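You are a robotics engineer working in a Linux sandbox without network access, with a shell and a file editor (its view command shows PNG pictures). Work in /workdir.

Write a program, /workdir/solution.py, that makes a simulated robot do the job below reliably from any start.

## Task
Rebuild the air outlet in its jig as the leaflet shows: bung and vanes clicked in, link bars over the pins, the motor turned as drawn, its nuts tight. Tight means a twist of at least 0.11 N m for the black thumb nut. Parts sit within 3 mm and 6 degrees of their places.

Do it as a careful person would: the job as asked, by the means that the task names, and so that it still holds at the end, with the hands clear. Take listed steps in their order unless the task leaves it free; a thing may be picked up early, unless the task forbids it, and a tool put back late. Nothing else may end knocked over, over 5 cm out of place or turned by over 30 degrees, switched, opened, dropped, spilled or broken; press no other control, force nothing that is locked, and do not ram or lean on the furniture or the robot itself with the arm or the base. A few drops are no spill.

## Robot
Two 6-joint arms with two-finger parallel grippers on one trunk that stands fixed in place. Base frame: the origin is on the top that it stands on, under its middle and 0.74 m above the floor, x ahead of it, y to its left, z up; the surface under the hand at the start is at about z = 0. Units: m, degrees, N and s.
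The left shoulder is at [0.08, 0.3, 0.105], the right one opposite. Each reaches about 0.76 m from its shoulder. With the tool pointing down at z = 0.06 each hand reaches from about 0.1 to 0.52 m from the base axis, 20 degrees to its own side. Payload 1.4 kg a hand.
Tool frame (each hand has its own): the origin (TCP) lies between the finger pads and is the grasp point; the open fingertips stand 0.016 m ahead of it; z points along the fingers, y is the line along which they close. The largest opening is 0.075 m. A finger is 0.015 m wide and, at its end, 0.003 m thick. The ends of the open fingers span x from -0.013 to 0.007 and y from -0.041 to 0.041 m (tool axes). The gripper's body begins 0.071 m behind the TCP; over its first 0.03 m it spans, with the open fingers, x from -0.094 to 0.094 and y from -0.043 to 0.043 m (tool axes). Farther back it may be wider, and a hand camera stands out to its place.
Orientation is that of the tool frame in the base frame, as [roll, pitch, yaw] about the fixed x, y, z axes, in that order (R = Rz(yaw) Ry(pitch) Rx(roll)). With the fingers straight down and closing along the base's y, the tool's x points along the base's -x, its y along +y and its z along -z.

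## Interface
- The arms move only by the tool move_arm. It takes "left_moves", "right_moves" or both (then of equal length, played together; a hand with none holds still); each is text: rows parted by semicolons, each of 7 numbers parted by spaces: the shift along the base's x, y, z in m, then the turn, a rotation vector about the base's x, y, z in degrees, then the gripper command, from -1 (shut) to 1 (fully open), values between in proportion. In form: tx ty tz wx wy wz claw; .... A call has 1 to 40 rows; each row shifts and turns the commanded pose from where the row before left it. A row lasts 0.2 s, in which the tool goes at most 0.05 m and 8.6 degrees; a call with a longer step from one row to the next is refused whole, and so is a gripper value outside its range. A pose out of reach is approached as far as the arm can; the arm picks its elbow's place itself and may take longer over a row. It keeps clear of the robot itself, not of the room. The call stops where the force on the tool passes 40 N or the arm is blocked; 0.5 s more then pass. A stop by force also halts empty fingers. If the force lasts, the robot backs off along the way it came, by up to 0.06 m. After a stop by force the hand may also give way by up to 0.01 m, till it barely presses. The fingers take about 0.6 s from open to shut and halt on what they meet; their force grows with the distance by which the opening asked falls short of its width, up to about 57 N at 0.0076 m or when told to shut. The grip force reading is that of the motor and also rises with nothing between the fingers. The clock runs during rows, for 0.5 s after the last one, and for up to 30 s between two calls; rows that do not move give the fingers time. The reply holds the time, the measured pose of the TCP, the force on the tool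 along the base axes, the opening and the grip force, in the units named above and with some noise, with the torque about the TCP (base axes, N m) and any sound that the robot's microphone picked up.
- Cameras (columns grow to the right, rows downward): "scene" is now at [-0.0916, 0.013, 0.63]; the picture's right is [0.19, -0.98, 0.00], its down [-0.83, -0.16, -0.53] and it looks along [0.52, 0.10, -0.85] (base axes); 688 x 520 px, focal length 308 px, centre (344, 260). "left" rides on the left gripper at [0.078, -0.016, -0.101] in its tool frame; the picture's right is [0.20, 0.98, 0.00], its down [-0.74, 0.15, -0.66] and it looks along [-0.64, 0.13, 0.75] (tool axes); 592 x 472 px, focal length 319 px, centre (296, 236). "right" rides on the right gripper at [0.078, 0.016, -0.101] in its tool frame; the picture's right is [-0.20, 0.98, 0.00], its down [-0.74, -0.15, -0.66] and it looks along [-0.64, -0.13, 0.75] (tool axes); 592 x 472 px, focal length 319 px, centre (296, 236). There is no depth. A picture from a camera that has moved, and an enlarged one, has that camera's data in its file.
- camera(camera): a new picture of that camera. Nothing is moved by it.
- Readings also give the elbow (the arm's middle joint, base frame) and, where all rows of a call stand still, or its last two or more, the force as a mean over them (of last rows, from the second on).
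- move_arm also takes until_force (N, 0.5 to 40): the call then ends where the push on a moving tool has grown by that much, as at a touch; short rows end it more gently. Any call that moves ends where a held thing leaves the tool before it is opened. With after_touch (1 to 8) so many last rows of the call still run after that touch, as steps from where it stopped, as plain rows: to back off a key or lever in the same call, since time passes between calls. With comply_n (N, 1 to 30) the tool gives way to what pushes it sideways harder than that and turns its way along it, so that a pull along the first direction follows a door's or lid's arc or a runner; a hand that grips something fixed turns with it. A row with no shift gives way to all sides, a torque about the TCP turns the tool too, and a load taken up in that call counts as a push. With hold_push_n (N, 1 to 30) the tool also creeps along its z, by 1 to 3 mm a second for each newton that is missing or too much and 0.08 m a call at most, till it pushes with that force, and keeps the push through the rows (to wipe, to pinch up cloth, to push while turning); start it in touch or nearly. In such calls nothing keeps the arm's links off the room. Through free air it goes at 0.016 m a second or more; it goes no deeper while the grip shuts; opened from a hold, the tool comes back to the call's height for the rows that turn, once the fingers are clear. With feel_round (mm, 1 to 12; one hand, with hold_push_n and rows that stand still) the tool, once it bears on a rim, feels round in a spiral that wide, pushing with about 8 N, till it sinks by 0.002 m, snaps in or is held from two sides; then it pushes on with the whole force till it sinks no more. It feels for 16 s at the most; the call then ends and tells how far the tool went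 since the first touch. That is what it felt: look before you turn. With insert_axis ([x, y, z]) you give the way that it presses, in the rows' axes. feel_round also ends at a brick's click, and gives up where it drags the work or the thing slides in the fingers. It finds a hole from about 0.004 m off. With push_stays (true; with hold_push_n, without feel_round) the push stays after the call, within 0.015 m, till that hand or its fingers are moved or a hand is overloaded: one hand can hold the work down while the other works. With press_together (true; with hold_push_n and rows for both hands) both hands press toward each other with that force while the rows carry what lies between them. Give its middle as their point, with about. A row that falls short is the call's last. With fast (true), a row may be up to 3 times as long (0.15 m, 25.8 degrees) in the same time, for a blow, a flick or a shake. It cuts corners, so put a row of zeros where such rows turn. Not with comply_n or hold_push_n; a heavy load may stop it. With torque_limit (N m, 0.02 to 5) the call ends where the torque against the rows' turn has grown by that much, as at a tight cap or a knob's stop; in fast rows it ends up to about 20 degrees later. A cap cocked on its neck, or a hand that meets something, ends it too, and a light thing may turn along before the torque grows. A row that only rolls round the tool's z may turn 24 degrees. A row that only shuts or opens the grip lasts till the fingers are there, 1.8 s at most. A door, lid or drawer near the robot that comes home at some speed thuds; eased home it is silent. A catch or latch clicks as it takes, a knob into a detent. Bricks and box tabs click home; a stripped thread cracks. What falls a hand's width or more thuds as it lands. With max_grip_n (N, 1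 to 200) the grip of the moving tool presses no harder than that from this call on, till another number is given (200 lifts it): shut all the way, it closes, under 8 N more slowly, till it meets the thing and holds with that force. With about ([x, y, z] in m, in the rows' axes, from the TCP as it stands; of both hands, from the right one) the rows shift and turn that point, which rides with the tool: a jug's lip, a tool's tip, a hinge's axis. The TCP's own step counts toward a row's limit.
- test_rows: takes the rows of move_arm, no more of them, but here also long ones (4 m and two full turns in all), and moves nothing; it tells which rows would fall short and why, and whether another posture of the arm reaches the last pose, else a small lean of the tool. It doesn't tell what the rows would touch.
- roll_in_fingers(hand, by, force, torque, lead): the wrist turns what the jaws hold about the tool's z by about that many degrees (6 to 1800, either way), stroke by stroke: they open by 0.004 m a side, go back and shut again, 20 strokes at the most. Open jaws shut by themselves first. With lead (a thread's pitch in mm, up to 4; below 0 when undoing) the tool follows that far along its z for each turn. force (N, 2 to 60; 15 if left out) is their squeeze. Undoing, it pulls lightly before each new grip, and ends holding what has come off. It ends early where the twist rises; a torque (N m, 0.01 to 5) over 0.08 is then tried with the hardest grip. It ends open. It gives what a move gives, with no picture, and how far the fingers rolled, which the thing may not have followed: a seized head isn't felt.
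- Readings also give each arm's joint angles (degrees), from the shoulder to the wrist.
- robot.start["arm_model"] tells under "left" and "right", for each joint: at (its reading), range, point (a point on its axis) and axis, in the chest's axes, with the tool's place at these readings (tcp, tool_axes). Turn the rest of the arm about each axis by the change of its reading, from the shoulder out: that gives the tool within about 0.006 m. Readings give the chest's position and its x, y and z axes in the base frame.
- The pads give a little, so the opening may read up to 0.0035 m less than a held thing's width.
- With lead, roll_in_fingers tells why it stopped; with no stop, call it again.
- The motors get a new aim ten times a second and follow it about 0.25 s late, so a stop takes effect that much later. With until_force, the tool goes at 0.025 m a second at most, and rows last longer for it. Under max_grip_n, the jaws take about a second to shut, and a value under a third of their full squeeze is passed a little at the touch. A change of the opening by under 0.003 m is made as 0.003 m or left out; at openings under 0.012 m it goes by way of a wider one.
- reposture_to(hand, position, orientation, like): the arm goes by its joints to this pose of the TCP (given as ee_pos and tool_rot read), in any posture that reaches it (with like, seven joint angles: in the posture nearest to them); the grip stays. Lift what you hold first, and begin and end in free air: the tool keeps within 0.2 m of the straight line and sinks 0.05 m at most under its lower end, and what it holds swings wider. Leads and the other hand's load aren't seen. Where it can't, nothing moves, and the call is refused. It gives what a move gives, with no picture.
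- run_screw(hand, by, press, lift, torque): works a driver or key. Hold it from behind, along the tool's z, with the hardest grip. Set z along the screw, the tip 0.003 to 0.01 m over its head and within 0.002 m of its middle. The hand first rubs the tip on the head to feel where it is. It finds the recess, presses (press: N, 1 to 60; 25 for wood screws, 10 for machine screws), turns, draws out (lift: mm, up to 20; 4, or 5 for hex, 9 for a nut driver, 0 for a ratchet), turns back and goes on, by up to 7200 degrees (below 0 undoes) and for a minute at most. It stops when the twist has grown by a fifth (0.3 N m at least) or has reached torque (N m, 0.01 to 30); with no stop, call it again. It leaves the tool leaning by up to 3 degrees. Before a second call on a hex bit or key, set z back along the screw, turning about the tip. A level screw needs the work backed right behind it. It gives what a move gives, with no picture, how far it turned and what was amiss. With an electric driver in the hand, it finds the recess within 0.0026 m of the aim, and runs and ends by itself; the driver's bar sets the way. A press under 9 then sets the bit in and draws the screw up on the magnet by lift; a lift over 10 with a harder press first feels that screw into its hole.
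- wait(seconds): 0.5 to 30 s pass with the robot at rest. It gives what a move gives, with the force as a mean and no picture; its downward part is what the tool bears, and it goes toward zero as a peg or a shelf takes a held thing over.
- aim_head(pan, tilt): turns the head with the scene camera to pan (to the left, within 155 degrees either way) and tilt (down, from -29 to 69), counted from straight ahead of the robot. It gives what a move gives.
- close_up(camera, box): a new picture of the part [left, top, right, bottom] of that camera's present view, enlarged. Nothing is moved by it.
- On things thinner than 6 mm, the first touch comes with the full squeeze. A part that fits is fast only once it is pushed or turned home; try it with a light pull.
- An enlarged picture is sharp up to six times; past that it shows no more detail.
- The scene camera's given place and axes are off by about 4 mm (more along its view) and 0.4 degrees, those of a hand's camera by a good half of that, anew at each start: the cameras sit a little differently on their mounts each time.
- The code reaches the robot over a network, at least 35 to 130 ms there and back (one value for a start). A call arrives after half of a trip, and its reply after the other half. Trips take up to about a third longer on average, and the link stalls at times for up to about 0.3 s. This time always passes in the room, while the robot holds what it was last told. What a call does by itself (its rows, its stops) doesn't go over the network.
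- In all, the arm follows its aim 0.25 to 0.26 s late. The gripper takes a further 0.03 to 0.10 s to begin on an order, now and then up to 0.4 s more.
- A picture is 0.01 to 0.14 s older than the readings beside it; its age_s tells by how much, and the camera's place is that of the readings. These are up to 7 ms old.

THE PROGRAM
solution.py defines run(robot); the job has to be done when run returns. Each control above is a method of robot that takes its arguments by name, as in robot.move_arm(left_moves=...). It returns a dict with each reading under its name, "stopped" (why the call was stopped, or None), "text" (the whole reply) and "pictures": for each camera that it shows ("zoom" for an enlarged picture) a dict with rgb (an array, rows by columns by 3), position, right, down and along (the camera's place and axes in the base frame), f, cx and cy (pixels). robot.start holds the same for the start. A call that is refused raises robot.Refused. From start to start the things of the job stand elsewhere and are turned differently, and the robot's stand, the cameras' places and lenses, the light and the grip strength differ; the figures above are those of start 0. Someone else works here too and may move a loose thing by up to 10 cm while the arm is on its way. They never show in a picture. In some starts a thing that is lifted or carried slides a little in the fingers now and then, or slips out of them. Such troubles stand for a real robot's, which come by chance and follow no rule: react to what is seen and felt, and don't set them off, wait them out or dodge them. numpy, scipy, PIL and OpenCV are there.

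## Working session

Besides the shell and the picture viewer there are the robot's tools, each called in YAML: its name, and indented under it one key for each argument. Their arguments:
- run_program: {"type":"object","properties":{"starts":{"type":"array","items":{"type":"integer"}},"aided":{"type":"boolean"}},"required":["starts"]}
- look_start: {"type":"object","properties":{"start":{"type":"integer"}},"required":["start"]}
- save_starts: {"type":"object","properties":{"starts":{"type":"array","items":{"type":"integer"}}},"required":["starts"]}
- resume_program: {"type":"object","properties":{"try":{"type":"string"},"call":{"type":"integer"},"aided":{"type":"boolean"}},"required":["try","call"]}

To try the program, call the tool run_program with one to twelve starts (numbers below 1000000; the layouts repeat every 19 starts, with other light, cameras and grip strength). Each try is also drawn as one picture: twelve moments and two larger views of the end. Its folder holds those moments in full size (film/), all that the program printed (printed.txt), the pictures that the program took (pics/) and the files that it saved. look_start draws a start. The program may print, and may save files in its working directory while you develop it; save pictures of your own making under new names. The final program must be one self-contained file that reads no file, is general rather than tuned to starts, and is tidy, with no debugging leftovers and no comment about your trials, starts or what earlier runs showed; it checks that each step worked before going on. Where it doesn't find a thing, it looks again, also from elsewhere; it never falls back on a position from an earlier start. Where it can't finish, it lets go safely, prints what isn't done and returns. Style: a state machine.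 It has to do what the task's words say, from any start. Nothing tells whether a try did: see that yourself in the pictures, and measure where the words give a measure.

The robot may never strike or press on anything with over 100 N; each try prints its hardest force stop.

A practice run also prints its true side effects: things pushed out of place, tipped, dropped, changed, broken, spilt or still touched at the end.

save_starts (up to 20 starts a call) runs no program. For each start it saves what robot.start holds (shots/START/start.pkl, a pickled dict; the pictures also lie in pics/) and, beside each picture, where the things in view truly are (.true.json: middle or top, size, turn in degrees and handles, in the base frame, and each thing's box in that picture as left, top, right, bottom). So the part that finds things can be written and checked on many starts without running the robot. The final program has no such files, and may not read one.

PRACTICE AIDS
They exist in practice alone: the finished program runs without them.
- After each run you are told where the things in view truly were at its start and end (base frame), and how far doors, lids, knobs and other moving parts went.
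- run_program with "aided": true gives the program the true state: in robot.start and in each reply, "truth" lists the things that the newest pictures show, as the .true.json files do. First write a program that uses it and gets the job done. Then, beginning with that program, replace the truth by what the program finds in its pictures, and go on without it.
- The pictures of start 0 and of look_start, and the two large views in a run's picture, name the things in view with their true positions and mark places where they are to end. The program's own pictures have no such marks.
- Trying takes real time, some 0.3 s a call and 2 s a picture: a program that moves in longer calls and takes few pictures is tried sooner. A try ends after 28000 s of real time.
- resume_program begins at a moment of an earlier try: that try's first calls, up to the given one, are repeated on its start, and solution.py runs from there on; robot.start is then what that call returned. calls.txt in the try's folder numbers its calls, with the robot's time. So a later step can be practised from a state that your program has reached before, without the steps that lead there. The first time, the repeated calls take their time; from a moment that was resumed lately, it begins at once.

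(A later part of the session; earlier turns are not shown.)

```bash
cd /workdir; ls runs/041_start126 | head -20; cat src/j_job.py
```

```text
calls.txt
dump.pkl
film
film.png
log.txt
n001.jpg
n002.jpg
n003.jpg
n004.jpg
n005.jpg
n006.jpg
n007.jpg
n008.jpg
n009.jpg
n010.jpg
n011.jpg
n012.jpg
n013.jpg
n014.jpg
n015.jpg


# -------------------------------------------------------------------------- the job

class Hold:
    """A part between the pads.  They centre and square it; in their plane it may shift and turn."""

    def __init__(self, arm, grasp, thing):
        self.arm, self.grasp, self.thing = arm, grasp, thing
        self.pads = inv(grasp.pose) @ grasp.pads
        free = self.freedoms()
        away = as_six(inv(arm.tool() @ self.pads) @ thing.pose @ grasp.pads)
        self.pose = self.pads @ offset(free @ np.linalg.lstsq(free, away, rcond=None)[0]) @ inv(grasp.pads)

    def freedoms(self):
        """The motions that the pads allow, in their axes: up, level, a tilt, and a spin of what is round."""
        up = unit(self.arm.tool()[2, :3] * (1, 0, 1))
        spin = self.grasp.pads[2, :3] * (not self.grasp.flat and not self.thing.kind.round)
        return block_diag(np.c_[up, np.cross(EY, up)], np.c_[EY, spin])

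    def doubt(self, up, level, tilt):
        """Covariance in the part's axes of such motions (mm, degrees)."""
        free = self.freedoms() * (up * MM, level * MM, tilt * DEG, max(tilt, 2) * DEG)
        change = adjoint(inv(self.pose) @ self.pads)
        return change @ (free @ free.T + spread(0.1, 0.4, 0.1, 0.7, 0.1, 0.7)) @ change.T

    def placed(self):
        return self.arm.tool() @ self.pose

    def firm(self):
        return self.arm.gap > 0.45 * self.grasp.width

    def balls(self):
        points = apply(self.pose, self.thing.kind.dots)
        return np.c_[points, np.full(len(points), 2 * MM)]


class Step:
    """One line of the leaflet, and how far it has got."""

    def __init__(self, name, kind, seat):
        self.name, self.kind, self.seat = name, kind, seat
        self.thing, self.done = None, False
        self.setbacks = self.effort = self.unheard = self.wound = 0
        self.twists, self.drags = [], [0.05]


class State(Enum):
    SURVEY = auto()
    CHOOSE = auto()
    FIND = auto()
    PLAN = auto()
    PICK = auto()
    SET_DOWN = auto()
    HAND_OVER = auto()
    INSERT = auto()
    FEEL = auto()
    PRESS = auto()
    RELEASE = auto()
    CHECK = auto()
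    REACH_NUT = auto()
    WIND = auto()
    CHECK_NUT = auto()
    RECOVER = auto()
    FINISH = auto()
    DONE = auto()


class Job:
    """The state machine.  Each state is the method of its name, which returns the next state."""

    PARK = np.array([0, -25, 95, 70, 90, 0]) * DEG
    MOST_SETBACKS, MOST_STATES = 8, 110
    SPIRAL = 2.2 * MM * np.array([(0, 0), (0, 1), (1, 1), (1, 0), (1, -1), (0, -1), (-1, -1), (-1, 0), (-1, 1), (0, 0),
                                  (1, 0), (2, 0.5), (2, -0.5), (1, 0), (-1, 0), (-2, -0.5), (-2, 0.5), (-1, 0), (0, 0)])
    SLIDES = (1, 1, 1.5), (5, 1.5, 4), (8, 6, 12)
    NUT_GRASP, NUT_OPENING = hand((0, 0, 29 * MM)), 42 * MM
    NUT_SQUEEZE, TIGHT, WHOLE_THREAD = 45, 0.2, 5.8 * 360

    def __init__(self, robot):
        self.robot = robot
        self.arms = [Arm(robot, side) for side in ("left", "right")]
        self.eyes = {arm: Eye(robot, arm.side, arm) for arm in self.arms}
        self.scene = Eye(robot, "scene")
        self.world = World()
        self.scout = Scout(self.world, self.arms)
        self.steps = [Step(*step) for step in LEAFLET_STEPS]
        self.step, self.arm = self.steps[0], self.arms[0]
        self.move = None
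        self.views = {arm: [] for arm in self.arms}

    def run(self):
        state = State.SURVEY
        while state is not State.DONE:
            self.step.effort += 1
            if self.step.effort > self.MOST_STATES or self.step.setbacks >= self.MOST_SETBACKS:
                state = State.FINISH
            try:
                state = getattr(self, state.name.lower())()
            except (Setback, self.robot.Refused) as trouble:
                print("%s, %s: %s" % (self.step.name, state.name.lower(), trouble))
                self.step.setbacks += 1
                self.arm.mishaps.append(self.arm.true_angles())
                state = State.RECOVER

    # -- getting about

    @property
    def eye(self):
        return self.eyes[self.arm]

    @property
    def hold(self):
        return self.arm.hold

    @property
    def seat(self):
        return self.world.frame @ self.step.seat

    def other(self, arm):
        return self.arms[arm is self.arms[0]]

    def space(self, arm, without=(), parked=True, caution=1.0):
        other = self.other(arm)
        return Space(self.world, arm, other, self.PARK if parked else other.true_angles(), without, caution)

    def travel(self, posture):
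        """Takes the working arm, with what it holds, to a posture.  If it is hemmed in, it goes back as it came."""
        arm, hold = self.arm, self.hold
        space = self.space(arm, [hold.thing] if hold else [], parked=False)
        while (way := space.route(posture, arm.gap, hold.balls() if hold else Space.NO_LOAD)) is None:
            if not arm.trail:
                arm.mishaps.append(posture)
                raise Setback("the %s arm finds no clear way" % arm.side)
            arm.travel([arm.true_angles(), arm.trail.pop()])
        arm.travel(way)
        arm.trail = list(way[1:][-2:])
        if hold and not hold.firm():
            raise Setback("the part has slipped out")

    def back_off(self):
        """Draws the empty hand back along its fingers or, failing that, upward."""
        tool = self.arm.tool()
        for goal in (tool @ shift(z=-0.03), shift(z=0.03) @ tool):
            with suppress(Setback, self.robot.Refused):
                self.arm.steer(goal, 8 * MM, free=False)
                return

    def use(self, arm, alone=True):
        """Makes an arm the working one.  If it is to work alone, the other gets out of its way."""
        if arm is not self.arm:
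            if alone and np.abs(self.arm.true_angles() - self.PARK).max() > 6 * DEG:
                self.travel(self.PARK)
            arm.take(self.arm.reply)
            arm.reset_aim()
            self.arm = arm

    def best_view(self, arm, points, weights):
        """The new viewpoint from which an arm sees the most of some points, and how much that is."""
        eye, q = self.eyes[arm], self.space(arm).viewpoints()
        cameras = arm.chain.tool(q) @ eye.mount
        seen = (points - cameras[:, None, :3, 3]) @ cameras[:, :3, :3]
        pixels = eye.whole.project(seen)
        shown = eye.whole.shows(pixels, 10) & (eye.whole.sample(pixels, eye.whole.covered)[..., 0] == 0)
        worth = (shown * sharpness(seen, eye.whole.f)) @ weights
        for before in self.views[arm]:
            worth *= 1 - np.exp(-np.sum((q - before) ** 2, 1) / (45 * DEG) ** 2)
        return worth.max(), q[worth.argmax()]

    def look_over(self, arms, points, weights=None):
        """Looks at some points from the best new viewpoint of any of some arms.  Tells whether the frame shows."""
        views = [(*self.best_view(arm, points, np.ones(len(points)) if weights is None else weights), arm)
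                 for arm in arms]
        _, posture, arm = max(views, key=lambda view: view[0] * (1 + (view[2] is self.arm)))
        self.use(arm)
        self.views[arm].append(posture)
        self.travel(posture)
        return self.scout.survey(self.eye)

    def search(self, found, most):
        """Looks at ever new parts of the table till something is found."""
        world = self.world
        for _ in range(most):
            if found():
                break
            cells = world.inside(world.CELLS, 0.03)
            self.look_over(self.arms, world.CELLS[cells], world.interest[cells])
        return found()

    # -- the states

    def survey(self):
        """Finds the frame, learns both arms' errors from it, and finds the other things."""
        world = self.world
        self.scout.survey(self.scene)
        for arm in self.arms:
            self.use(arm)
            self.travel(self.PARK)
            self.eye.find_mount()
        self.scout.survey(self.scene)
        if not self.search(lambda: world.frame is not None, 8):
            raise Setback("the frame is not found")
        marks = apply(world.frame, spots((0,), np.linspace(-225, 225, 16), DECK)[0])
        for arm in self.arms:
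            framed = (self.look_over([arm], marks) for _ in range(7))
            if not all(any(framed) for _ in range(4)):
                raise Setback("the %s camera does not find the frame" % arm.side)
        self.search(lambda: not world.lost(), 10)
        return State.CHOOSE

    def choose(self):
        """Takes up the first step that isn't done, with the leftmost part of its kind that isn't put off."""
        steps = [step for step in self.steps if not step.done]
        if not steps:
            return State.FINISH
        step = self.step = steps[0]
        if not step.thing:
            for arm in self.arms:
                arm.mishaps.clear()
            taken = [other.thing for other in self.steps]
            step.thing = max((thing for thing in self.world.things if thing.kind is step.kind and thing not in taken),
                             key=lambda thing: (not thing.put_off, -1 if thing.pose is None else thing.pose[1, 3]))
        return State.PLAN

    def find(self):
        """Looks for the part where it may be, then everywhere, and at last in its seat."""
        world, thing = self.world, self.step.thing
        self.views = {arm: [] for arm in self.arms}
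        self.scout.survey(self.eye)
        if self.search(lambda: thing.pose is not None, 6):
            return State.PLAN
        world.interest[:], thing.strayed = 1, True
        self.scout.survey(self.scene)
        if self.search(lambda: thing.pose is not None, 12):
            return State.PLAN
        if not thing.board:
            self.look_over(self.arms, self.seat[None, :3, 3])
            thing.pose = self.seat
            if self.scout.check(self.eye, thing, 0.04, 2, 2, 4, 3, 3, 3):
                return State.PLAN
            thing.pose = None
        raise Setback("it is not found")

    def plan(self):
        """Chooses the next carry, for the hand that holds the part or for either."""
        thing = self.step.thing
        if self.other(self.arm).hold:
            thing.pose = self.other(self.arm).hold.placed()
            self.use(self.other(self.arm))
        hold = self.hold
        if thing.pose is None:
            return State.FIND
        if thing.fitted:
            return State.REACH_NUT if self.step.twists else State.CHECK
        for caution in (1, 0.4, -0.2, -1):
            spaces = [self.space(arm, [thing], caution=caution) for arm in self.arms]
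            if move := plan_move(self.world, spaces, thing, self.seat, hold):
                self.move = move
                break
        else:
            if thing.strayed and not (hold or thing.put_off):
                thing.put_off, self.step.thing = True, None
            elif not hold:
                self.world.forget(thing.board or thing, thing.middle)
            raise Setback("no hand can bring it to its place")
        if hold:
            return self.delivery()
        thing.pose = thing.pose @ self.move.taken
        return State.PICK

    def delivery(self):
        return State.INSERT if self.move.final else State.HAND_OVER if self.move.taker else State.SET_DOWN

    def pick(self):
        thing, grasp, arm = self.step.thing, self.move.grasp, self.move.arm
        planned = thing.pose
        self.use(arm)
        self.travel(arm.postures(standoff(planned @ grasp.pose)))
        arm.grip(grasp.opening)
        if not self.scout.check(self.eye, thing, 0.03, 7, 7, 4, 3, 3, 7, flip=True):
            return self.miss()
        if not close_to(thing.pose, planned, 8 * MM, 8 * DEG):
            return State.PLAN
        arm.steer(thing.pose @ grasp.pose @ shift(z=-0.016), 0.01)
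        if not self.scout.check(self.eye, thing, 0.018, 1.5, 1.5, 1.5, 1, 1, 2):
            arm.steer(standoff(thing.pose @ grasp.pose), 0.01)
            return self.miss()
        self.seize(grasp)
        if self.move.final and thing.kind.sits(thing.pose, self.seat, 4.5 * MM, 6 * DEG):
            return State.PRESS
        arm.steer(shift(z=0.02) @ arm.tool(), free=False)
        return self.delivery()

    def seize(self, grasp):
        """Brings the open hand round the part, shuts it, and checks that it has the part as planned."""
        arm, thing = self.arm, self.step.thing
        arm.approach(thing.pose @ grasp.pose, 0.012 * arm.tool()[:3, 2], 1.8 * MM, 2 * DEG)
        if not close_to(arm.tool(), thing.pose @ grasp.pose, 3.5 * MM, 4 * DEG):
            raise Setback("the hand does not get round it")
        if grasp.by_touch:
            arm.press(thing.pose @ grasp.pose, -5 * EZ)
        arm.grip(0)
        if arm.gap < 0.45 * grasp.width:
            thing.board = None
            self.world.forget(thing, thing.middle)
            raise Setback("the fingers shut on nothing")
        if not -3.5 * MM < arm.gap - grasp.width < 1.5 * MM:
            raise Setback("the fingers shut to %.1f mm" % (arm.gap / MM))
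        arm.hold, thing.board, arm.clicked = Hold(arm, grasp, thing), None, False

    def miss(self):
        """The part is not where it was, or hidden from here: it has to be looked for."""
        thing = self.step.thing
        if thing.strayed:
            self.arm.mishaps.append(self.arm.true_angles())
        print("%s: it is not where it was" % self.step.name)
        self.step.setbacks += 0.5
        thing.fitted = False
        self.world.forget(thing.board or thing, thing.middle)
        return State.FIND

    def look_at_load(self, *doubts):
        """Takes a picture of the held part and what is under it, and notes how it lies in the hand.

        The doubts are tried in turn; a wider one, or a fit that turns the part far, has to match better to count.
        """
        hold, eye = self.hold, self.eye
        kind = hold.thing.kind
        picture = eye.look(kind.around(hold.placed(), max(0.015, 0.05 - kind.size / 2)))
        whole = picture.cover
        guess = inv(eye.mount) @ hold.pose
        picture.cover += kind.model.shape.mute().at(guess)
        framed = self.scout.take_bearings(eye, picture, [hold.thing])
        picture.cover = whole
        fits = [locate(kind.model, picture, guess, hold.doubt(*doubt)) for doubt in doubts]
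        for k, fit in enumerate(fits):
            turned = np.linalg.norm(rotvec(inv(guess) @ fit.pose)) / DEG
            fit.merit = fit.support + 0.5 * fit.colour - 0.045 * k - 0.008 * max(turned - 4, 0)
        fit = max(fits, key=lambda fit: fit.merit)
        if fit.support > 0.5:
            hold.pose = eye.mount @ fit.pose
        return framed

    def set_down(self):
        arm, hold, put = self.arm, self.hold, self.move.put
        self.travel(arm.postures(shift(z=0.025) @ put @ inv(hold.pose)))
        self.look_at_load(*self.SLIDES)
        arm.steer(put @ inv(hold.pose), 4 * MM, free=False)
        arm.press(put @ inv(hold.pose), -3 * EZ)
        return State.RELEASE

    def hand_over(self):
        """Holds the part out for the other hand, and lets go once that has it."""
        giver, hold, (taker, grasp) = self.arm, self.hold, self.move.taker
        self.travel(giver.postures(self.move.put @ inv(hold.pose)))
        self.look_at_load(*self.SLIDES)
        hold.thing.pose = hold.placed()
        self.use(taker, alone=False)
        self.travel(taker.postures(hold.thing.pose @ grasp.pose @ shift(z=-0.05)))
        taker.grip(grasp.opening)
        taker.steer(hold.thing.pose @ grasp.pose @ shift(z=-0.028))
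        self.scout.check(self.eye, hold.thing, 0.02, 3, 3, 3, 2, 2, 2)
        self.seize(grasp)
        giver.hold = None
        self.use(giver, alone=False)
        giver.grip(hold.grasp.opening)
        self.back_off()
        return State.PLAN

    def height(self):
        """How far the held part is over its seat."""
        return self.hold.placed()[2, 3] - self.move.put[2, 3]

    def aside(self):
        """How far the held part is beside its seat."""
        return np.linalg.norm((self.hold.placed() - self.move.put)[:2, 3])

    def insert(self):
        """Brings the part over its seat, lines it up by sight, and lowers it."""
        arm, hold, put, entry = self.arm, self.hold, self.move.put, self.step.kind.entry
        self.travel(arm.postures(shift(z=entry + 0.014) @ put @ inv(hold.pose)))
        self.look_at_load(*self.SLIDES)
        over = shift(z=entry + 0.004) @ put
        arm.steer(over @ inv(hold.pose))
        if not self.look_at_load((0.7, 0.7, 1), (5, 1.5, 4)) and not self.scout.take_bearings(
                self.eye, self.eye.look(), [hold.thing]):
            raise Setback("the frame is not seen")
        arm.approach(over @ inv(hold.pose), -0.009 * EZ, np.array([1, 0.9, 4]) * MM, 1.2 * DEG, 2)
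        arm.steer(shift(z=0.002) @ put @ inv(hold.pose), 3 * MM, free=False)
        arm.press(arm.tool(), -4 * EZ, put[:3, 3])
        return State.FEEL if self.height() > 0.5 * entry else State.PRESS

    def feel(self):
        """Slides the part about on the rim that it stands on, till it sinks."""
        arm, hold, put = self.arm, self.hold, self.move.put
        rim = self.height()
        for point in self.SPIRAL[:10 if self.step.kind is NUTS else None]:
            goal = shift(*point, self.height()) @ put
            force = 2 * unit((goal - hold.placed())[:3, 3]) - 5 * EZ
            arm.steer(goal @ inv(hold.pose), 1.2 * MM, free=False, rest=1,
                      give=arm.give(arm.true_angles(), force, goal[:3, 3]))
            rim = max(rim, self.height())
            if self.height() < rim - 3.5 * MM:
                break
        return State.PRESS

    def press(self):
        """Pushes the part home, harder and harder; if it stays high, it is lifted for a new try."""
        arm, hold, kind = self.arm, self.hold, self.step.kind
        home = arm.tool()
        for force in range(5, kind.push + 1, 4):
            if arm.clicked or (not kind.clicks and self.height() < 0.5 * MM):
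                break
            home[2, 3] = arm.tool()[2, 3] - np.clip(self.height(), None, 3 * MM)
            try:
                arm.press(home, -force * EZ, self.move.put[:3, 3])
            except Stopped:
                break
        for _ in range(1 if self.height() < 2.5 * MM else 2):
            home[2, 3] = arm.tool()[2, 3] - min(self.height(), 0)
            arm.press(home, np.zeros(3))
        if not hold.firm():
            raise Setback("the part has slipped out")
        touch, aside = self.height(), self.aside()
        if (touch > 2.5 * MM or aside > 6 * MM) and not (kind.clicks and arm.clicked):
            arm.steer(shift(z=kind.entry + 0.005 - min(touch, 0)) @ arm.tool(), free=False)
            hold.pose = inv(arm.tool()) @ shift(z=min(kind.entry - touch, 0)) @ hold.placed()
            raise Setback("it stands %.0f mm over its seat and %.0f mm beside it" % (touch / MM, aside / MM))
        if kind.clicks and not arm.clicked:
            self.step.unheard += 1
            hold.thing.strayed = True
        hold.thing.fitted = True
        return State.RELEASE

    def release(self):
        hold, self.arm.hold = self.hold, None
        hold.thing.pose = self.move.put
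        self.arm.grip(hold.grasp.opening)
        self.back_off()
        return State.PLAN

    def check(self):
        """Looks whether the part sits where it should; if that isn't plain, also from elsewhere.

        What ought to have clicked and didn't is taken anew and pushed again, twice at the most.
        """
        step, thing, seat = self.step, self.step.thing, self.move.put
        clicked, seen = step.kind.clicks and self.arm.clicked, False
        leeway = np.array([3, 3, 5.5 if step.kind is NUTS else 3]) * MM
        for margin, elsewhere in ((0.025, False), (0.07, False), (0.04, True)):
            if elsewhere:
                self.look_over([self.arm], seat[None, :3, 3])
            if self.scout.check(self.eye, thing, margin, 1, 1, 2, 1.5, 1.5, 1.5):
                seen = True
                if step.kind.sits(thing.pose, seat, leeway, 6 * DEG):
                    break
        else:
            if clicked:
                print("%s: it clicked in, but the pictures do not bear that out" % step.name)
            elif seen:
                thing.fitted = False
                raise Setback("it does not sit in its place")
            elif step.kind is not NUTS:
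                return self.miss()
        if step.kind is NUTS:
            return State.REACH_NUT
        if step.kind.clicks and not clicked:
            if step.unheard < 3:
                thing.fitted = False
                raise Setback("no click was heard")
            print("%s: it sits in its place, but no click was heard" % step.name)
        thing.pose, thing.fast, step.done = seat, step.kind.clicks, True
        return State.CHOOSE

    def nut_tools(self, angles, rise=0.0):
        """Tool poses round the nut, turned so far from the arm's line to it."""
        x, y, z = self.seat[:3, 3]
        bearing = np.arctan2(y - self.arm.chain.points[0, 1], x - self.arm.chain.points[0, 0])
        return flat_pose(x, y, z + rise, bearing + np.asarray(angles) * DEG) @ self.NUT_GRASP

    def swing(self, start, end, sink=0.0, **options):
        angles = np.linspace(start, end, int(abs(end - start) / 7.5) + 2)[1:]
        self.arm.follow(self.arm.postures(self.nut_tools(angles, -sink)), **options)

    def reach_nut(self):
        """Brings the nearer hand down round the nut, wound up for a stroke."""
        self.use(min(self.arms, key=lambda arm: np.linalg.norm(arm.chain.points[0] - self.seat[:3, 3])))
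        arm = self.arm
        self.travel(arm.postures(self.nut_tools(90, 0.03)))
        arm.grip(self.NUT_OPENING)
        self.scout.take_bearings(self.eye, self.eye.look())
        arm.approach(self.nut_tools(90, 0.016), -0.012 * EZ, 3.5 * MM, 3 * DEG)
        arm.steer(self.nut_tools(90), free=False)
        return State.WIND

    def wind(self):
        """Gives the nut a stroke: half a turn, or a short one once it resists.

        It is tight when, in two of three strokes, the twist less the wrist's own drag was well over what is asked.
        Before it has been wound down its whole thread, that takes five of six strokes.
        """
        arm, step = self.arm, self.step
        arm.grip(0, max_grip_n=self.NUT_SQUEEZE if len(step.twists) < 18 else 200)
        if arm.gap < 8 * MM:
            step.twists, step.wound, step.thing.fitted = [], 0, False
        if abs(arm.gap - 17 * MM) > 2.5 * MM:
            raise Setback("the fingers shut to %.1f mm" % (arm.gap / MM))
        end = 45 if step.twists and step.twists[-1] > self.TIGHT / 2 else -90
        try:
            self.swing(90, end, 1.5 * MM, free=False, rest=1, torque_limit=self.TIGHT)
            step.twists.append(arm.torque[2] - np.median(step.drags))
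        except Stopped as reason:
            step.twists.append(self.TIGHT * (1 if "torque" in str(reason) else 0.9))
        arm.grip(self.NUT_OPENING, max_grip_n=200)
        reached = wrap(yaw_of(arm.tool()) - yaw_of(self.nut_tools(0))) / DEG
        step.wound += 90 - reached
        strokes = 3 if step.wound > self.WHOLE_THREAD else 6
        if sum(twist >= self.TIGHT for twist in step.twists[-strokes:]) >= strokes - 1:
            return State.CHECK_NUT
        self.swing(reached, 90)
        step.drags.append(-arm.torque[2])
        return State.WIND

    def check_nut(self):
        """Looks whether the nut resists because it is down, not because it jams on the way."""
        nut = self.step.thing
        self.back_off()
        nut.pose = down = shift(z=-THREAD * MM) @ self.seat
        self.scout.take_bearings(self.eye, self.eye.look())
        if self.scout.check(self.eye, nut, 0.05, 0.5, 0.5, 2, 0.7, 0.7, 0.1) and nut.pose[2, 3] > down[2, 3] + 1.5 * MM:
            self.step.twists, self.step.wound = [0] * len(self.step.twists), 0
            raise Setback("it stands %.1f mm high" % ((nut.pose - down)[2, 3] / MM))
        nut.pose, self.step.done = down, True
        return State.CHOOSE

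    def recover(self):
        """Gets the hand free after a setback, and goes on from what is known."""
        arm, hold = self.arm, self.hold
        if hold:
            there = self.aside() < 0.012 and not self.move.taker
            if hold.firm():
                return State.PRESS if there and self.move.final and self.height() < 3 * MM else State.PLAN
            arm.hold, hold.thing.pose, hold.thing.strayed = None, self.move.put, True
            if not there:
                self.world.forget(hold.thing, hold.placed()[:3, 3])
        with suppress(Setback, self.robot.Refused):
            if arm.claw == -1:
                arm.grip(arm.gap + 0.02, max_grip_n=200)
        if arm.tool()[2, 3] < 0.085 or self.other(arm).hold:
            self.back_off()
        return State.CHOOSE if self.world.frame is not None else State.SURVEY

    def let_go(self):
        """Lowers what the hand holds till it rests on something, and opens the hand."""
        arm, hold, self.arm.hold = self.arm, self.hold, None
        if hold:
            low = apply(hold.placed(), hold.thing.kind.corners)[:, 2].min()
            with suppress(Setback, self.robot.Refused):
                arm.steer(shift(z=-low) @ arm.tool(), free=False, until_force=6)
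            hold.thing.pose = hold.placed()
        self.recover()

    def finish(self):
        """Lets go, takes the hands away and tells what isn't done."""
        for arm in self.arm, self.other(self.arm):
            try:
                self.use(arm, alone=False)
                self.let_go()
                self.travel(self.PARK)
            except (Setback, self.robot.Refused) as trouble:
                print("the %s arm is not parked: %s" % (arm.side, trouble))
        left = [step.name for step in self.steps if not step.done]
        print("Not done: " + ", ".join(left) if left else "The outlet is rebuilt.")
        return State.DONE


def run(robot):
    Job(robot).run()
```

```bash
cd /workdir; for s in 126 136; do echo == $s; grep -n "DROPPED" runs/041_start$s/log.txt; done; awk '/DROPPED/{c++} c>=3' runs/041_start126/log.txt | cut -c1-220 | head -70; cat tmp/refr.py | head -40
```

```text
== 126
91:  92 DROPPED [-141.8  -31.6  118.7]
511: 420 DROPPED [-142.  -378.9   21.7]
526: 434 DROPPED [  11.2 -331.4  177.7]
657: 539 DROPPED [-122.3   45.2   50.1]
705: 577 DROPPED [ -64.1 -510.   102.1]
== 136
92:  88 DROPPED [-15.2 202.   37.8]
468: 373 DROPPED [ 137.2 -278.2  100.2]
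486: 388 DROPPED [ 141.7 -188.5  117.1]
635: 498 DROPPED [ -15.8 -224.4  136.3]
708: 561 DROPPED [ -0.4   6.4 123. ]
 434 DROPPED [  11.2 -331.4  177.7]
 434   SETBACK Stopped('dropped on purpose')
 434 motor recover t759 real1052 right off [   9.  -153.6  167.7] [  2.4 -29.3 -69.4] F[-0.5 -1.  -1. ] gap 0.0
 435 motor choose t760 real1053 right F[ 0.6 -0.5  0.9] gap 19.9
 435 motor plan t760 real1053 right F[ 0.6 -0.5  0.9] gap 19.9
 435 motor find t760 real1053 right F[ 0.6 -0.5  0.9] gap 19.9
 436    frame False 0.00 n0 m0.00 tcp moved [0. 0. 0.] [0. 0. 0.] n133
 436   survey right [ 257.4 -304.9  271.4] walls [ 780. -700.  600.] lost ['motor']
 438    frame True 0.99 n118 m0.99 tcp moved [0.2 0.3 0.2] [ 0.  -0.1 -0.1] 
 438   survey right [ 172.2 -235.4  237.8] walls [ 780. -700.  600.] lost ['motor']
 440    frame True 0.91 n238 m0.89 tcp moved [-0.9 -0.9 -0.4] [0.3 0.1 0.1] 
 440   survey right [ 141.8 -492.4  239. ] walls [ 780. -700.  600.] lost ['motor']
 441    fit motor OK sup 0.94 n187 col 0.69 sh 0.97 at [ 383.4 -460.8   20.1] yaw -131 up -0.99 moved [ 0.7  1.8 -1.6  0.5  2.3 15.2] n134
 441 motor plan t770 real1066 right F[-1.8  1.6 -2.2] gap 19.9
 441   SETBACK Setback('no hand can bring it to its place')
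 441 motor recover t770 real1067 right F[-1.8  1.6 -2.2] gap 19.9
 441 motor choose t770 real1067 right F[-1.8  1.6 -2.2] gap 19.9
 441 motor plan t770 real1067 right F[-1.8  1.6 -2.2] gap 19.9
 441   SETBACK Setback('no hand can bring it to its place')
 441 motor recover t770 real1068 right F[-1.8  1.6 -2.2] gap 19.9
 441 motor choose t770 real1068 right F[-1.8  1.6 -2.2] gap 19.9
 441 motor plan t770 real1068 right F[-1.8  1.6 -2.2] gap 19.9
 441 motor find t770 real1068 right F[-1.8  1.6 -2.2] gap 19.9
 442    frame True 0.89 n235 m0.89 tcp moved [ 0.  -0.3  0. ] [ 0. -0.  0.] 
 442   survey right [ 141.9 -492.9  239.1] walls [ 780. -700.  600.] lost ['motor']
 443    fit motor OK sup 0.61 n83 col 0.69 sh 0.77 at [ 396.2 -459.9    9.7] yaw -133 up -0.99 moved [ 3.6  1.7 -5.8 -7.2  8.5  9.3] n135
 443 motor plan t770 real1077 right F[-1.8  1.6 -2.2] gap 19.9
 443   SETBACK Setback('no hand can bring it to its place')
 443 motor recover t770 real1078 right F[-1.8  1.6 -2.2] gap 19.9
 443 motor choose t770 real1078 right F[-1.8  1.6 -2.2] gap 19.9
 443 motor plan t770 real1078 right F[-1.8  1.6 -2.2] gap 19.9
 443 motor find t770 real1078 right F[-1.8  1.6 -2.2] gap 19.9
 444    frame True 0.87 n226 m0.87 tcp moved [-0.  -0.1  0.1] [-0.  0. -0.] 
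 444   survey right [ 141.9 -493.2  239.5] walls [ 780. -700.  600.] lost ['motor']
 446    frame False 1.00 n6 m1.00 tcp moved [0. 0. 0.] [0. 0. 0.] n136
 446   survey right [ 326.2 -277.7  240.9] walls [ 780. -700.  600.] lost ['motor']
 448    frame False 0.00 n0 m0.00 tcp moved [0. 0. 0.] [0. 0. 0.] n137
 448   survey right [ 220.8 -443.8  269.8] walls [ 780. -700.  600.] lost ['motor']
 450    frame True 0.83 n287 m0.82 tcp moved [-0.5 -0.8  0.1] [-0.1 -0.   0. ] n138
 450   survey right [ 104.5 -163.7  271.8] walls [ 780. -700.  600.] lost ['motor']
 452    frame False 1.00 n47 m1.00 tcp moved [0. 0. 0.] [0. 0. 0.] n139
 452   survey right [ -30.3 -489.2  236.4] walls [ 780. -700.  600.] lost ['motor']
 455    frame True 0.95 n143 m0.93 tcp moved [ 0.3 -1.   0. ] [-0.2 -0.  -0. ] 
 455   survey right [196.2  -8.2 272.7] walls [ 780. -700.  600.] lost ['motor']
 456    fit motor NO sup 0.14 n51 col 0.83 sh 0.92 at [272.7 128.9  31.8] yaw -79 up 1.00 moved [ -0.8   3.7  -0.2  -0.6   0.9 -11.4] n140
 457    fit motor NO sup 0.16 n42 col 0.65 sh 0.79 at [269.1 129.7  30.5] yaw 103 up -1.00 moved [-4.1 -0.3  1.4 -0.9  2.2 -3.7] n141
 458    fit motor NO sup 0.62 n11 col 0.34 sh 0.03 at [251.   89.3  42.9] yaw -17 up -0.12 moved [ 2.6  2.4  1.6  2.6 -8.3 -0.9] n142
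 460    frame True 0.93 n193 m0.93 tcp moved [ 0.4  0.7 -0.1] [ 0.  -0.1  0.2] 
 460   survey right [ 282.7 -312.3  239.7] walls [ 780. -700.  600.] lost ['motor']
 461   survey scene [-95.8  -4.2 624.6] walls [ 780. -700.  600.] lost ['motor']
 463    frame True 0.89 n254 m0.89 tcp moved [ 0.   0.3 -0.4] [-0.1 -0.   0.2] 
 463   survey right [ 51.4  57.4 238.8] walls [ 780. -700.  600.] lost ['motor']
 465    frame False 1.00 n15 m1.00 tcp moved [0. 0. 0.] [0. 0. 0.] n143
 465   survey right [  98.5 -297.5  270.1] walls [ 780. -700.  600.] lost ['motor']
 469    frame False 0.00 n0 m0.00 tcp moved [0. 0. 0.] [0. 0. 0.] n144
 469   survey left [312.4 150.2 270.7] walls [ 780. -700.  600.] lost ['motor']
 471    frame False 0.00 n0 m0.00 tcp moved [0. 0. 0.] [0. 0. 0.] n145
 471   survey left [293.1 228.5 237.9] walls [ 780. -700.  600.] lost ['motor']
 473    frame True 0.95 n159 m0.95 tcp moved [ 0.2 -0.3  0.3] [-0.2 -0.1  0.1] 
 473   survey left [177.4 411.5 269.6] walls [ 780. -700.  600.] lost ['motor']
 475    frame True 0.89 n105 m0.89 tcp moved [ 0.5  0.5 -0.1] [-0.  -0.   0.1] 
 475   survey left [-16.1 217.8 236.7] walls [ 780. -700.  600.] lost ['motor']
 477    frame True 0.88 n234 m0.88 tcp moved [-0.4  0.6  0.1] [ 0.1 -0.  -0.1] 
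 477   survey left [119.9  16.4 269.6] walls [ 780. -700.  600.] lost ['motor']
 479    frame False 0.00 n0 m0.00 tcp moved [0. 0. 0.] [0. 0. 0.] n146
 479   survey left [101.3 343.  269.5] walls [ 800. -700.  600.] lost ['motor']
 481    frame True 0.88 n240 m0.88 tcp moved [0.9 0.9 0.2] [ 0.1 -0.2  0.2] 
 481   survey left [179.8 220.7 269.8] walls [ 800. -700.  600.] lost ['motor']
 483    frame False 0.00 n0 m0.00 tcp moved [0. 0. 0.] [0. 0. 0.] n147
 483   survey left [357.8 381.6 272.4] walls [ 800. -700.  600.] lost ['motor']
"""replays the frame fits of runs from the snapshots with the current src; usage: refr.py out RUN..."""
import sys,re,io,zlib,base64; sys.path.insert(0,'/workdir')
from dev import *
import dev
G=vars(dev)
def restore(path):
    class Un(pickle.Unpickler):
        def find_class(s,m,n): return G[n] if n in G and isinstance(G[n],type) and not m.startswith(('numpy','scipy','builtins')) else super().find_class(m,n)
        def persistent_load(s,p):
            if p[0]=='robot': return None
            if p[0]=='kind': return next(k for k in KINDS if k.name==p[1])
            if p[0]=='class': return G[p[1]]
            if p[0]=='start': return dict(arm_model=p[1])
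            if p[0]=='reply': return p[1]
            o=Picture.__new__(Picture); o.f,o.centre,o.size,o.pose,o.covered=p[1:]; return o
    return Un(io.BytesIO(zlib.decompress(open(path,'rb').read()))).load()
def cases(run,want=lambda *a:True):
    D=dump(run); held={d['call']:d for d in D if d['what']=='held'}; fol=[d for d in D if d['what']=='follow']
    job=None; lines=open('runs/%s/log.txt'%run).read().split('\n'); done=0
    for i,l in enumerate(lines):
        m=re.match(r'\s*(\d+) (\S.*?) (\w+) t\d+ real\d+ (\w+)',l)
        if m:
            call,name,state,side=int(m.group(1)),m.group(2),m.group(3),m.group(4)
            if state=='choose' and os.path.exists('runs/%s/snap%04d.z'%(run,call)): job=restore('runs/%s/snap%04d.z'%(run,call)); done=call
        m=re.search(r'gap ([\d.]+)',l)
        if m: gap=float(m.group(1))*MM
        m=re.match(r'\s*(\d+)\s+frame (True|False) ([\d.]+) n(\d+)',l)
        if not m or job is None or state in('find',): continue
        c=int(m.group(1)); pic(run,c) ; f=dev._PM[run][c]; p=load(f)
        arm=min(job.arms,key=lambda a:a.side!=side); eye=job.eyes[arm]
        if state in('insert','reach_nut','set_down'):
            last=[d for d in fol if d['call']<=c][-1]; arm=next(a for a in job.arms if a.side==last['side']); eye=job.eyes[arm]
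        for d in fol:
            if done<d['call']<=c: next(a for a in job.arms if a.side==d['side']).set_angles(d['q'])
        done=c
        if state=='reach_nut': gap=0.042
        p.tints-=np.float32(eye.cast); arm.set_angles(arm.motors.solve(p.pose@inv(eye.told_mount))[0]); p.pose=eye.pose(); arm.gap=gap
        p.hide(fingers(gap).at(inv(eye.mount)))
        step=next(s for s in job.steps if s.name==name); thing=step.thing
        if thing is None:
```

```bash
cd /workdir; cat src/h_plan.py
```

```text
# ------------------------------------------------------------------------- planning

def spacing(middles, radii, others, other_radii):
    """The narrowest gap between two sets of balls."""
    squares = (np.sum(middles ** 2, -1)[..., None] + np.sum(others ** 2, -1)[..., None, :]
               - 2 * middles @ others.swapaxes(-1, -2))
    return (np.sqrt(np.abs(squares)) - radii[:, None] - other_radii).min((-1, -2))


class Space:
    """The room that one arm has among the things, the walls and the rest of the robot."""

    MARGIN, FLOOR = 0.018, 0.06
    NO_LOAD = np.zeros((0, 4))
    SIGHT = unit((-78, 0, 101))
    # Among an arm's balls: those of its foot and upper arm, those of its hand, those that the robot
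    # itself guards, and how much slimmer it takes the links, the gripper, the camera and the fingers.
    TRUNK, HAND, GUARDED = slice(7), slice(15, None), np.r_[7:28, 28:88:5]
    SLIMMER = np.repeat([12, 0, 25, 3], [15, 9, 4, 60]) * MM

    def __init__(self, world, arm, other, posture, without=(), caution=1.0):
        self.arm, self.chain, self.caution = arm, arm.chain, caution
        far, right, left = world.walls()
        middles, radii = other.chain.balls(posture, other.gap)
        balls = np.r_[np.c_[middles, radii][radii > 0.012], [(*other.chain.tool(posture)[:3, 3], 0.05)],
                      MAST_BALLS + (0, 0, 0, 0.008)]
        self.solids = join([world.shapes(without), solid((far + 0.02, -2, 0), (2, 2, 2)),
                            solid((-2, -2, 0), (2, right, 2)), solid((-2, left, 0), (2, 2, 2))]
                           + [BASE_PLATE.at(a.chain.foot) for a in (arm, other)]
                           + [solid(ball[:3] - ball[3], ball[:3] + ball[3], ball[3]) for ball in balls])

    def clearance(self, q, gap, load=NO_LOAD, floor=0.0):
        """How far postures keep from everything; the farther from the fingertips, the more is allowed for."""
        middles, radii = self.chain.balls(q, gap, load)
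        own = spacing(middles[..., self.HAND, :], radii[self.HAND], middles[..., self.TRUNK, :], radii[self.TRUNK])
        middles, radii = middles[..., 3:, :], radii[3:]
        radii = radii + max(self.caution, -0.2) * np.minimum(0.35 * radii, 6 * MM) - 0.5 * MM
        return np.min([self.solids.distance(middles, radii).min(-1), (middles[..., 2] - radii).min(-1) - floor,
                       own, self.leeway(q)], 0)

    def leeway(self, q):
        """How far postures keep from where the robot, going by its readings, would turn the arm aside."""
        middles, radii = self.arm.motors.balls(q - self.arm.calibration.error(q, 0), OPEN / 2)
        outer = middles[..., self.GUARDED, :], (radii - self.SLIMMER)[self.GUARDED]
        guard = spacing(*outer, GUARD_BALLS[:, :3], GUARD_BALLS[:, 3])
        own = spacing(outer[0][..., 4:, :], outer[1][4:], middles[..., self.TRUNK, :], radii[self.TRUNK] + 0.016)
        return np.minimum(guard, own) - 0.003 - 0.011 * self.caution

    def rate(self, tools, grasps, rise):
        """The cost of some grasps at tool poses, to be left backward when empty and upward when loaded.

        Postures like those in which the arm has just had a mishap cost more.
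        """
        stages = np.array([tools, tools @ shift(z=-0.03), shift(z=rise) @ tools, standoff(tools)])
        q, room = self.chain.solve(stages)
        room = room.min(0)
        ok = room > 3 * DEG
        cost = np.full(ok.shape, np.inf)
        openings, widths = (np.broadcast_to(x, ok.shape)[ok] for x in zip(*((g.opening, g.width) for g in grasps)))
        clear = np.full(ok.sum(), 0.03)
        for stage, gap in ((0, openings), (0, widths), (1, openings), (2, widths)):
            left = clear > 0
            clear[left] = np.minimum(clear[left], self.clearance(q[stage][ok][left], gap[left]))
        reach = np.linalg.norm(tools[ok][:, :2, 3] - self.chain.points[0, :2], axis=1)
        slant = np.arccos(-tools[ok][:, 2, :3] @ self.SIGHT)
        room = np.minimum(room[ok], self.arm.motors.solve(stages[:, ok])[1].min(0))
        excess = np.array([1 - clear / (4 * MM), 1 - room / (15 * DEG), 7 * (reach - 0.35), slant / (15 * DEG) - 4])
        cost[ok] = np.where(clear > 0, np.maximum(0, excess).sum(0), np.inf)
        for posture in self.arm.mishaps:
            cost += 2 * np.exp(-np.sum((q[0] - posture) ** 2, -1) / (25 * DEG) ** 2)
        return cost

    def viewpoints(self):
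        """Postures, clear of everything, from which to look round."""
        x, y, _ = self.chain.points[0]
        q, room = self.chain.solve(np.array([
            hand((x + reach * np.cos(bearing), y + reach * np.sin(bearing), height), bearing + yaw * DEG, tilt * DEG)
            for bearing in np.arange(-90, 91, 15) * DEG for reach in (0.16, 0.24, 0.32, 0.42)
            for height, tilt in ((0.125, -5), (0.15, 8), (0.21, 24)) for yaw in (-80, -40, 0, 40, 80)]))
        q = q[room > 5 * DEG]
        return q[self.clearance(q, OPEN, floor=self.FLOOR) > self.MARGIN + 0.005]

    def raised(self, q):
        """Postures over a given one, the higher ones tipped up as far as need be."""
        tool, jacobian = self.chain.jacobian(q)
        goals = [[pose(tool[:3, 3] + (0, 0, up), rot(-tip * DEG * jacobian[3:, 1]) @ tool[:3, :3])
                  for tip in (0, 8, 16, 25, 35, 50)] for up in (0.025, 0.05, 0.08, 0.11, 0.15)]
        found, room = self.chain.solve(np.array(goals))
        return [row[ok][0] for row, ok in zip(found, room > 4 * DEG) if ok.any()]

    def route(self, goal, gap, load):
        """Postures through which the arm gets to a goal, well clear of everything, or None."""
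        floor = self.FLOOR
        ends = np.array([self.arm.true_angles(), goal])
        tips = self.chain.tool(ends)[:, :3, 3]
        draws = ends[0] + RANDOM.choice([0, 0.5, 1], (150, 1)) * (ends[1] - ends[0])
        draws += RANDOM.normal((0, -12, 0, -5, 0, 0), (12, 12, 15, 12, 8, 15), draws.shape) * DEG
        draws = np.clip(draws, *(self.chain.range + (0.1, -0.1)).T)
        draws = draws[(draws[:, 2] > 35 * DEG) & (self.clearance(draws, gap, load, floor) > self.MARGIN)]
        nodes = np.array([*ends, *self.raised(ends[0]), *self.raised(ends[1]), *draws[:50]])
        lengths = np.linalg.norm((nodes[:, None] - nodes) * (1, 1.2, 1, 0.6, 0.5, 0.3), axis=2) + 0.05

        def free(a, b, share):
            qs = np.linspace(a, b, int(np.abs(b - a).max() / (2 * DEG)) + 3)
            away = np.linalg.norm(self.chain.tool(qs)[:, None, :3, 3] - tips, axis=2)
            for height, start, slope in ((floor, above, 0.6), (-1, beside, 0.3)):
                need = np.minimum(self.MARGIN, (start - 2 * MM + slope * away).min(1))
                if np.any(self.clearance(qs, gap, load, height) < np.where(need > 0, share * need, need)):
                    return False
            return True

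        above, beside = self.clearance(ends, gap, load, floor), self.clearance(ends, gap, load, -1)
        for share in (1, 0.3):
            graph, known = lengths.copy(), set()
            for _ in range(250):
                before = dijkstra(graph, indices=1, return_predecessors=True)[1]
                if before[0] < 0:
                    break
                way = [0]
                while way[-1] != 1:
                    way.append(before[way[-1]])
                for a, b in zip(way, way[1:]):
                    if (a, b) not in known and not free(nodes[a], nodes[b], share):
                        graph[a, b] = graph[b, a] = 0
                        break
                    known.add((a, b))
                else:
                    return nodes[way]
        return None


def standoff(tools):
    """From where a part is first looked at before it is taken."""
    return shift(z=0.022) @ tools @ shift(z=-0.025)


class Move:
    """One carry: which arm takes a part how, and where it puts it or which other arm takes it how."""

    def __init__(self, arm, grasp, taken, put, final, taker, cost):
        self.arm, self.grasp, self.taken, self.put = arm, grasp, taken, put
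        self.final, self.taker, self.cost = final, taker, cost


def plan_move(world, spaces, thing, seat, hold=None):
    """The first carry of the cheapest way to bring a part to its seat, or None.

    Where no grasp suits both places, the part is set down on the way, once or more.
    A fallen vane can't be stood on the table, so it goes from hand to hand in the air.
    A part in the hand goes on as it is held.
    """
    kind = thing.kind
    groups = [(space, kind.grasps, np.array([grasp.pose for grasp in kind.grasps])) for space in spaces]
    groups += [(space, [hold.grasp], inv(hold.pose)[None]) for space in spaces if hold and space.arm is hold.arm]
    ways = [(space.arm, grasp) for space, grasps, _ in groups for grasp in grasps]
    own = np.array([grasp.cost / 2 for _, grasp in ways])

    def rate(places, rise):
        """For each place and way: the cost, and the turn of the part that gives it."""
        costs = np.concatenate([space.rate(places[:, None, None] @ kind.symmetries[:, None] @ tools, grasps, rise)
                                for space, grasps, tools in groups], 2)
        return costs.min(1) + own, costs.argmin(1)

    (start,), (start_turn,) = rate(thing.pose[None], 0.02)
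    if hold:
        start = np.r_[np.full(len(ways) - 1, np.inf), 0]
    places, ahead, meetings = seat[None], np.zeros(1), {}
    costs, turns = rate(places, kind.entry + 0.012)
    if kind is VANES and np.isfinite(start).any() and (start + costs[0] + own).min() > 8:
        seating = costs[0, :2 * len(kind.grasps)].reshape(2, -1).copy()
        held = np.concatenate([tools for *_, tools in groups])
        for giver, taker, taking in zip(spaces, spaces[::-1], seating[::-1]):
            mine = [way for way, (arm, grasp) in enumerate(ways)
                    if arm is giver.arm and (np.isfinite(start[way]) or not grasp.flat)]
            for k, cost, *meeting in hand_overs(giver, [ways[way][1] for way in mine], held[mine], taker, taking):
                if cost < costs[0, mine[k]] + own[mine[k]]:
                    costs[0, mine[k]], meetings[mine[k]] = cost, meeting
    if np.isfinite(start).any() and (start + costs[0]).min() > 3.5:
        spots, spot_costs = relay_places(world, thing)
        for batch in spots:
            more = rate(batch, 0.02)
            places, costs, turns = np.r_[places, batch], np.r_[costs, more[0]], np.r_[turns, more[1]]
        spot_costs = np.r_[0, spot_costs] + 2.5
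        ahead = np.r_[ahead, spot_costs[1:] + (50 if hold else np.inf)]
        for _ in range(3):
            holding = (costs + ahead[:, None]).min(0)
            holding[2 * len(kind.grasps):] = np.inf
            ahead[1:] = np.minimum(ahead, spot_costs + (costs + holding).min(1))[1:]
    total = start + costs + ahead[:, None]
    place, way = np.unravel_index(total.argmin(), total.shape)
    if not np.isfinite(total.min()):
        return None
    put, taker = places[place] @ kind.symmetries[turns[place, way]], None
    if place == 0 and way in meetings:
        put, taker = meetings[way]
    return Move(*ways[way], kind.symmetries[start_turn[way]], put, place == 0 and not taker, taker, total.min())


MEETING_POINTS = (0.23, 0, 0.17), (0.3, 0.05, 0.16), (0.3, -0.05, 0.16)


def hand_overs(giver, grasps, tools, taker, seating):
    """Yields, for some ways of holding a vane, the cost and pose of the best place in the air for the other hand
    to take it, and how that hand does.  seating is what each of its grasps costs at the seat.
    """
    turns = [axes for axes in Rotation.random(4000, random_state=0).as_matrix() if axes[2, 2] > 0.2]
    places = np.array([pose(MEETING_POINTS[k % 3], axes) for k, axes in enumerate(turns)]) @ pose(-VANES.middle)
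    openings = np.array([grasp.opening for grasp in grasps])
    middles, radii = map(np.array, zip(*map(hand_balls, tools, openings)))
    pairings = np.array([cost + crowding(spacing(middles, radii[0], *hand_balls(grasp.pose, grasp.opening)))
                         for cost, grasp in zip(seating, VANES.grasps)])
    chosen = np.where(np.isfinite(pairings.min(0)), pairings.argmin(0), -1)
    for k in set(chosen) - {-1}:
        grasp, ways = VANES.grasps[k], np.flatnonzero(chosen == k)
        taking = taker.rate(places @ grasp.pose, [grasp], 0) + seating[k]
        best = np.argsort(taking)[:200]
        costs = giver.rate(places[best, None] @ tools[ways], [grasps[way] for way in ways], 0) + taking[best, None]
        place, way = np.nonzero(np.isfinite(costs))
        hands = [space.chain.balls(space.chain.solve(places[best[place]] @ held)[0], gap) for space, held, gap in (
            (giver, tools[ways[way]], openings[ways[way]]), (taker, grasp.pose, grasp.opening))]
        costs[place, way] += crowding(spacing(*hands[0], *hands[1]))
        for way, column in zip(ways, costs.T):
            yield way, column.min(), places[best[column.argmin()]], (taker.arm, grasp)


def crowding(room):
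    """What it costs for two hands to come so near each other."""
    return np.where(room > 6 * MM, np.maximum(0, 4 - room / (5 * MM)), np.inf)


def relay_places(world, thing):
    """Poses in which a part may be set down on bare table, spot by spot, and their costs."""
    kind = thing.kind
    points, room = world.free_spots(thing)
    merit = np.minimum(room, 0.1) - 0.15 * np.abs(np.hypot(points[:, 0] - 0.06, abs(points[:, 1]) - 0.3) - 0.28)
    merit -= 0.1 * np.abs(points[:, 1])
    others = world.shapes([thing])
    batches, costs = [], []
    while len(points) and len(batches) < 8:
        best = merit.argmax()
        yaws = np.arange(0, 360, 30) * DEG
        found = [(flat_pose(*points[best], yaw) @ rest, 0.7 * k - 10 * merit[best] + 1)
                 for k, rest in enumerate(kind.rests + kind.tips if thing.strayed else kind.rests[:1])
                 for yaw in (yaws[:-(-12 // len(kind.symmetries))] if abs(rest[2, 2]) > 0.99 else yaws)]
        found = [(t, cost) for t, cost in found if others.distance(apply(t, kind.dots)).min() > 0.02]
        if found:
            batches.append(np.array([t for t, _ in found]))
            costs += [cost for _, cost in found]
        keep = np.linalg.norm(points - points[best], axis=1) > 0.09
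        points, merit = points[keep], merit[keep]
    return batches, np.array(costs)
```

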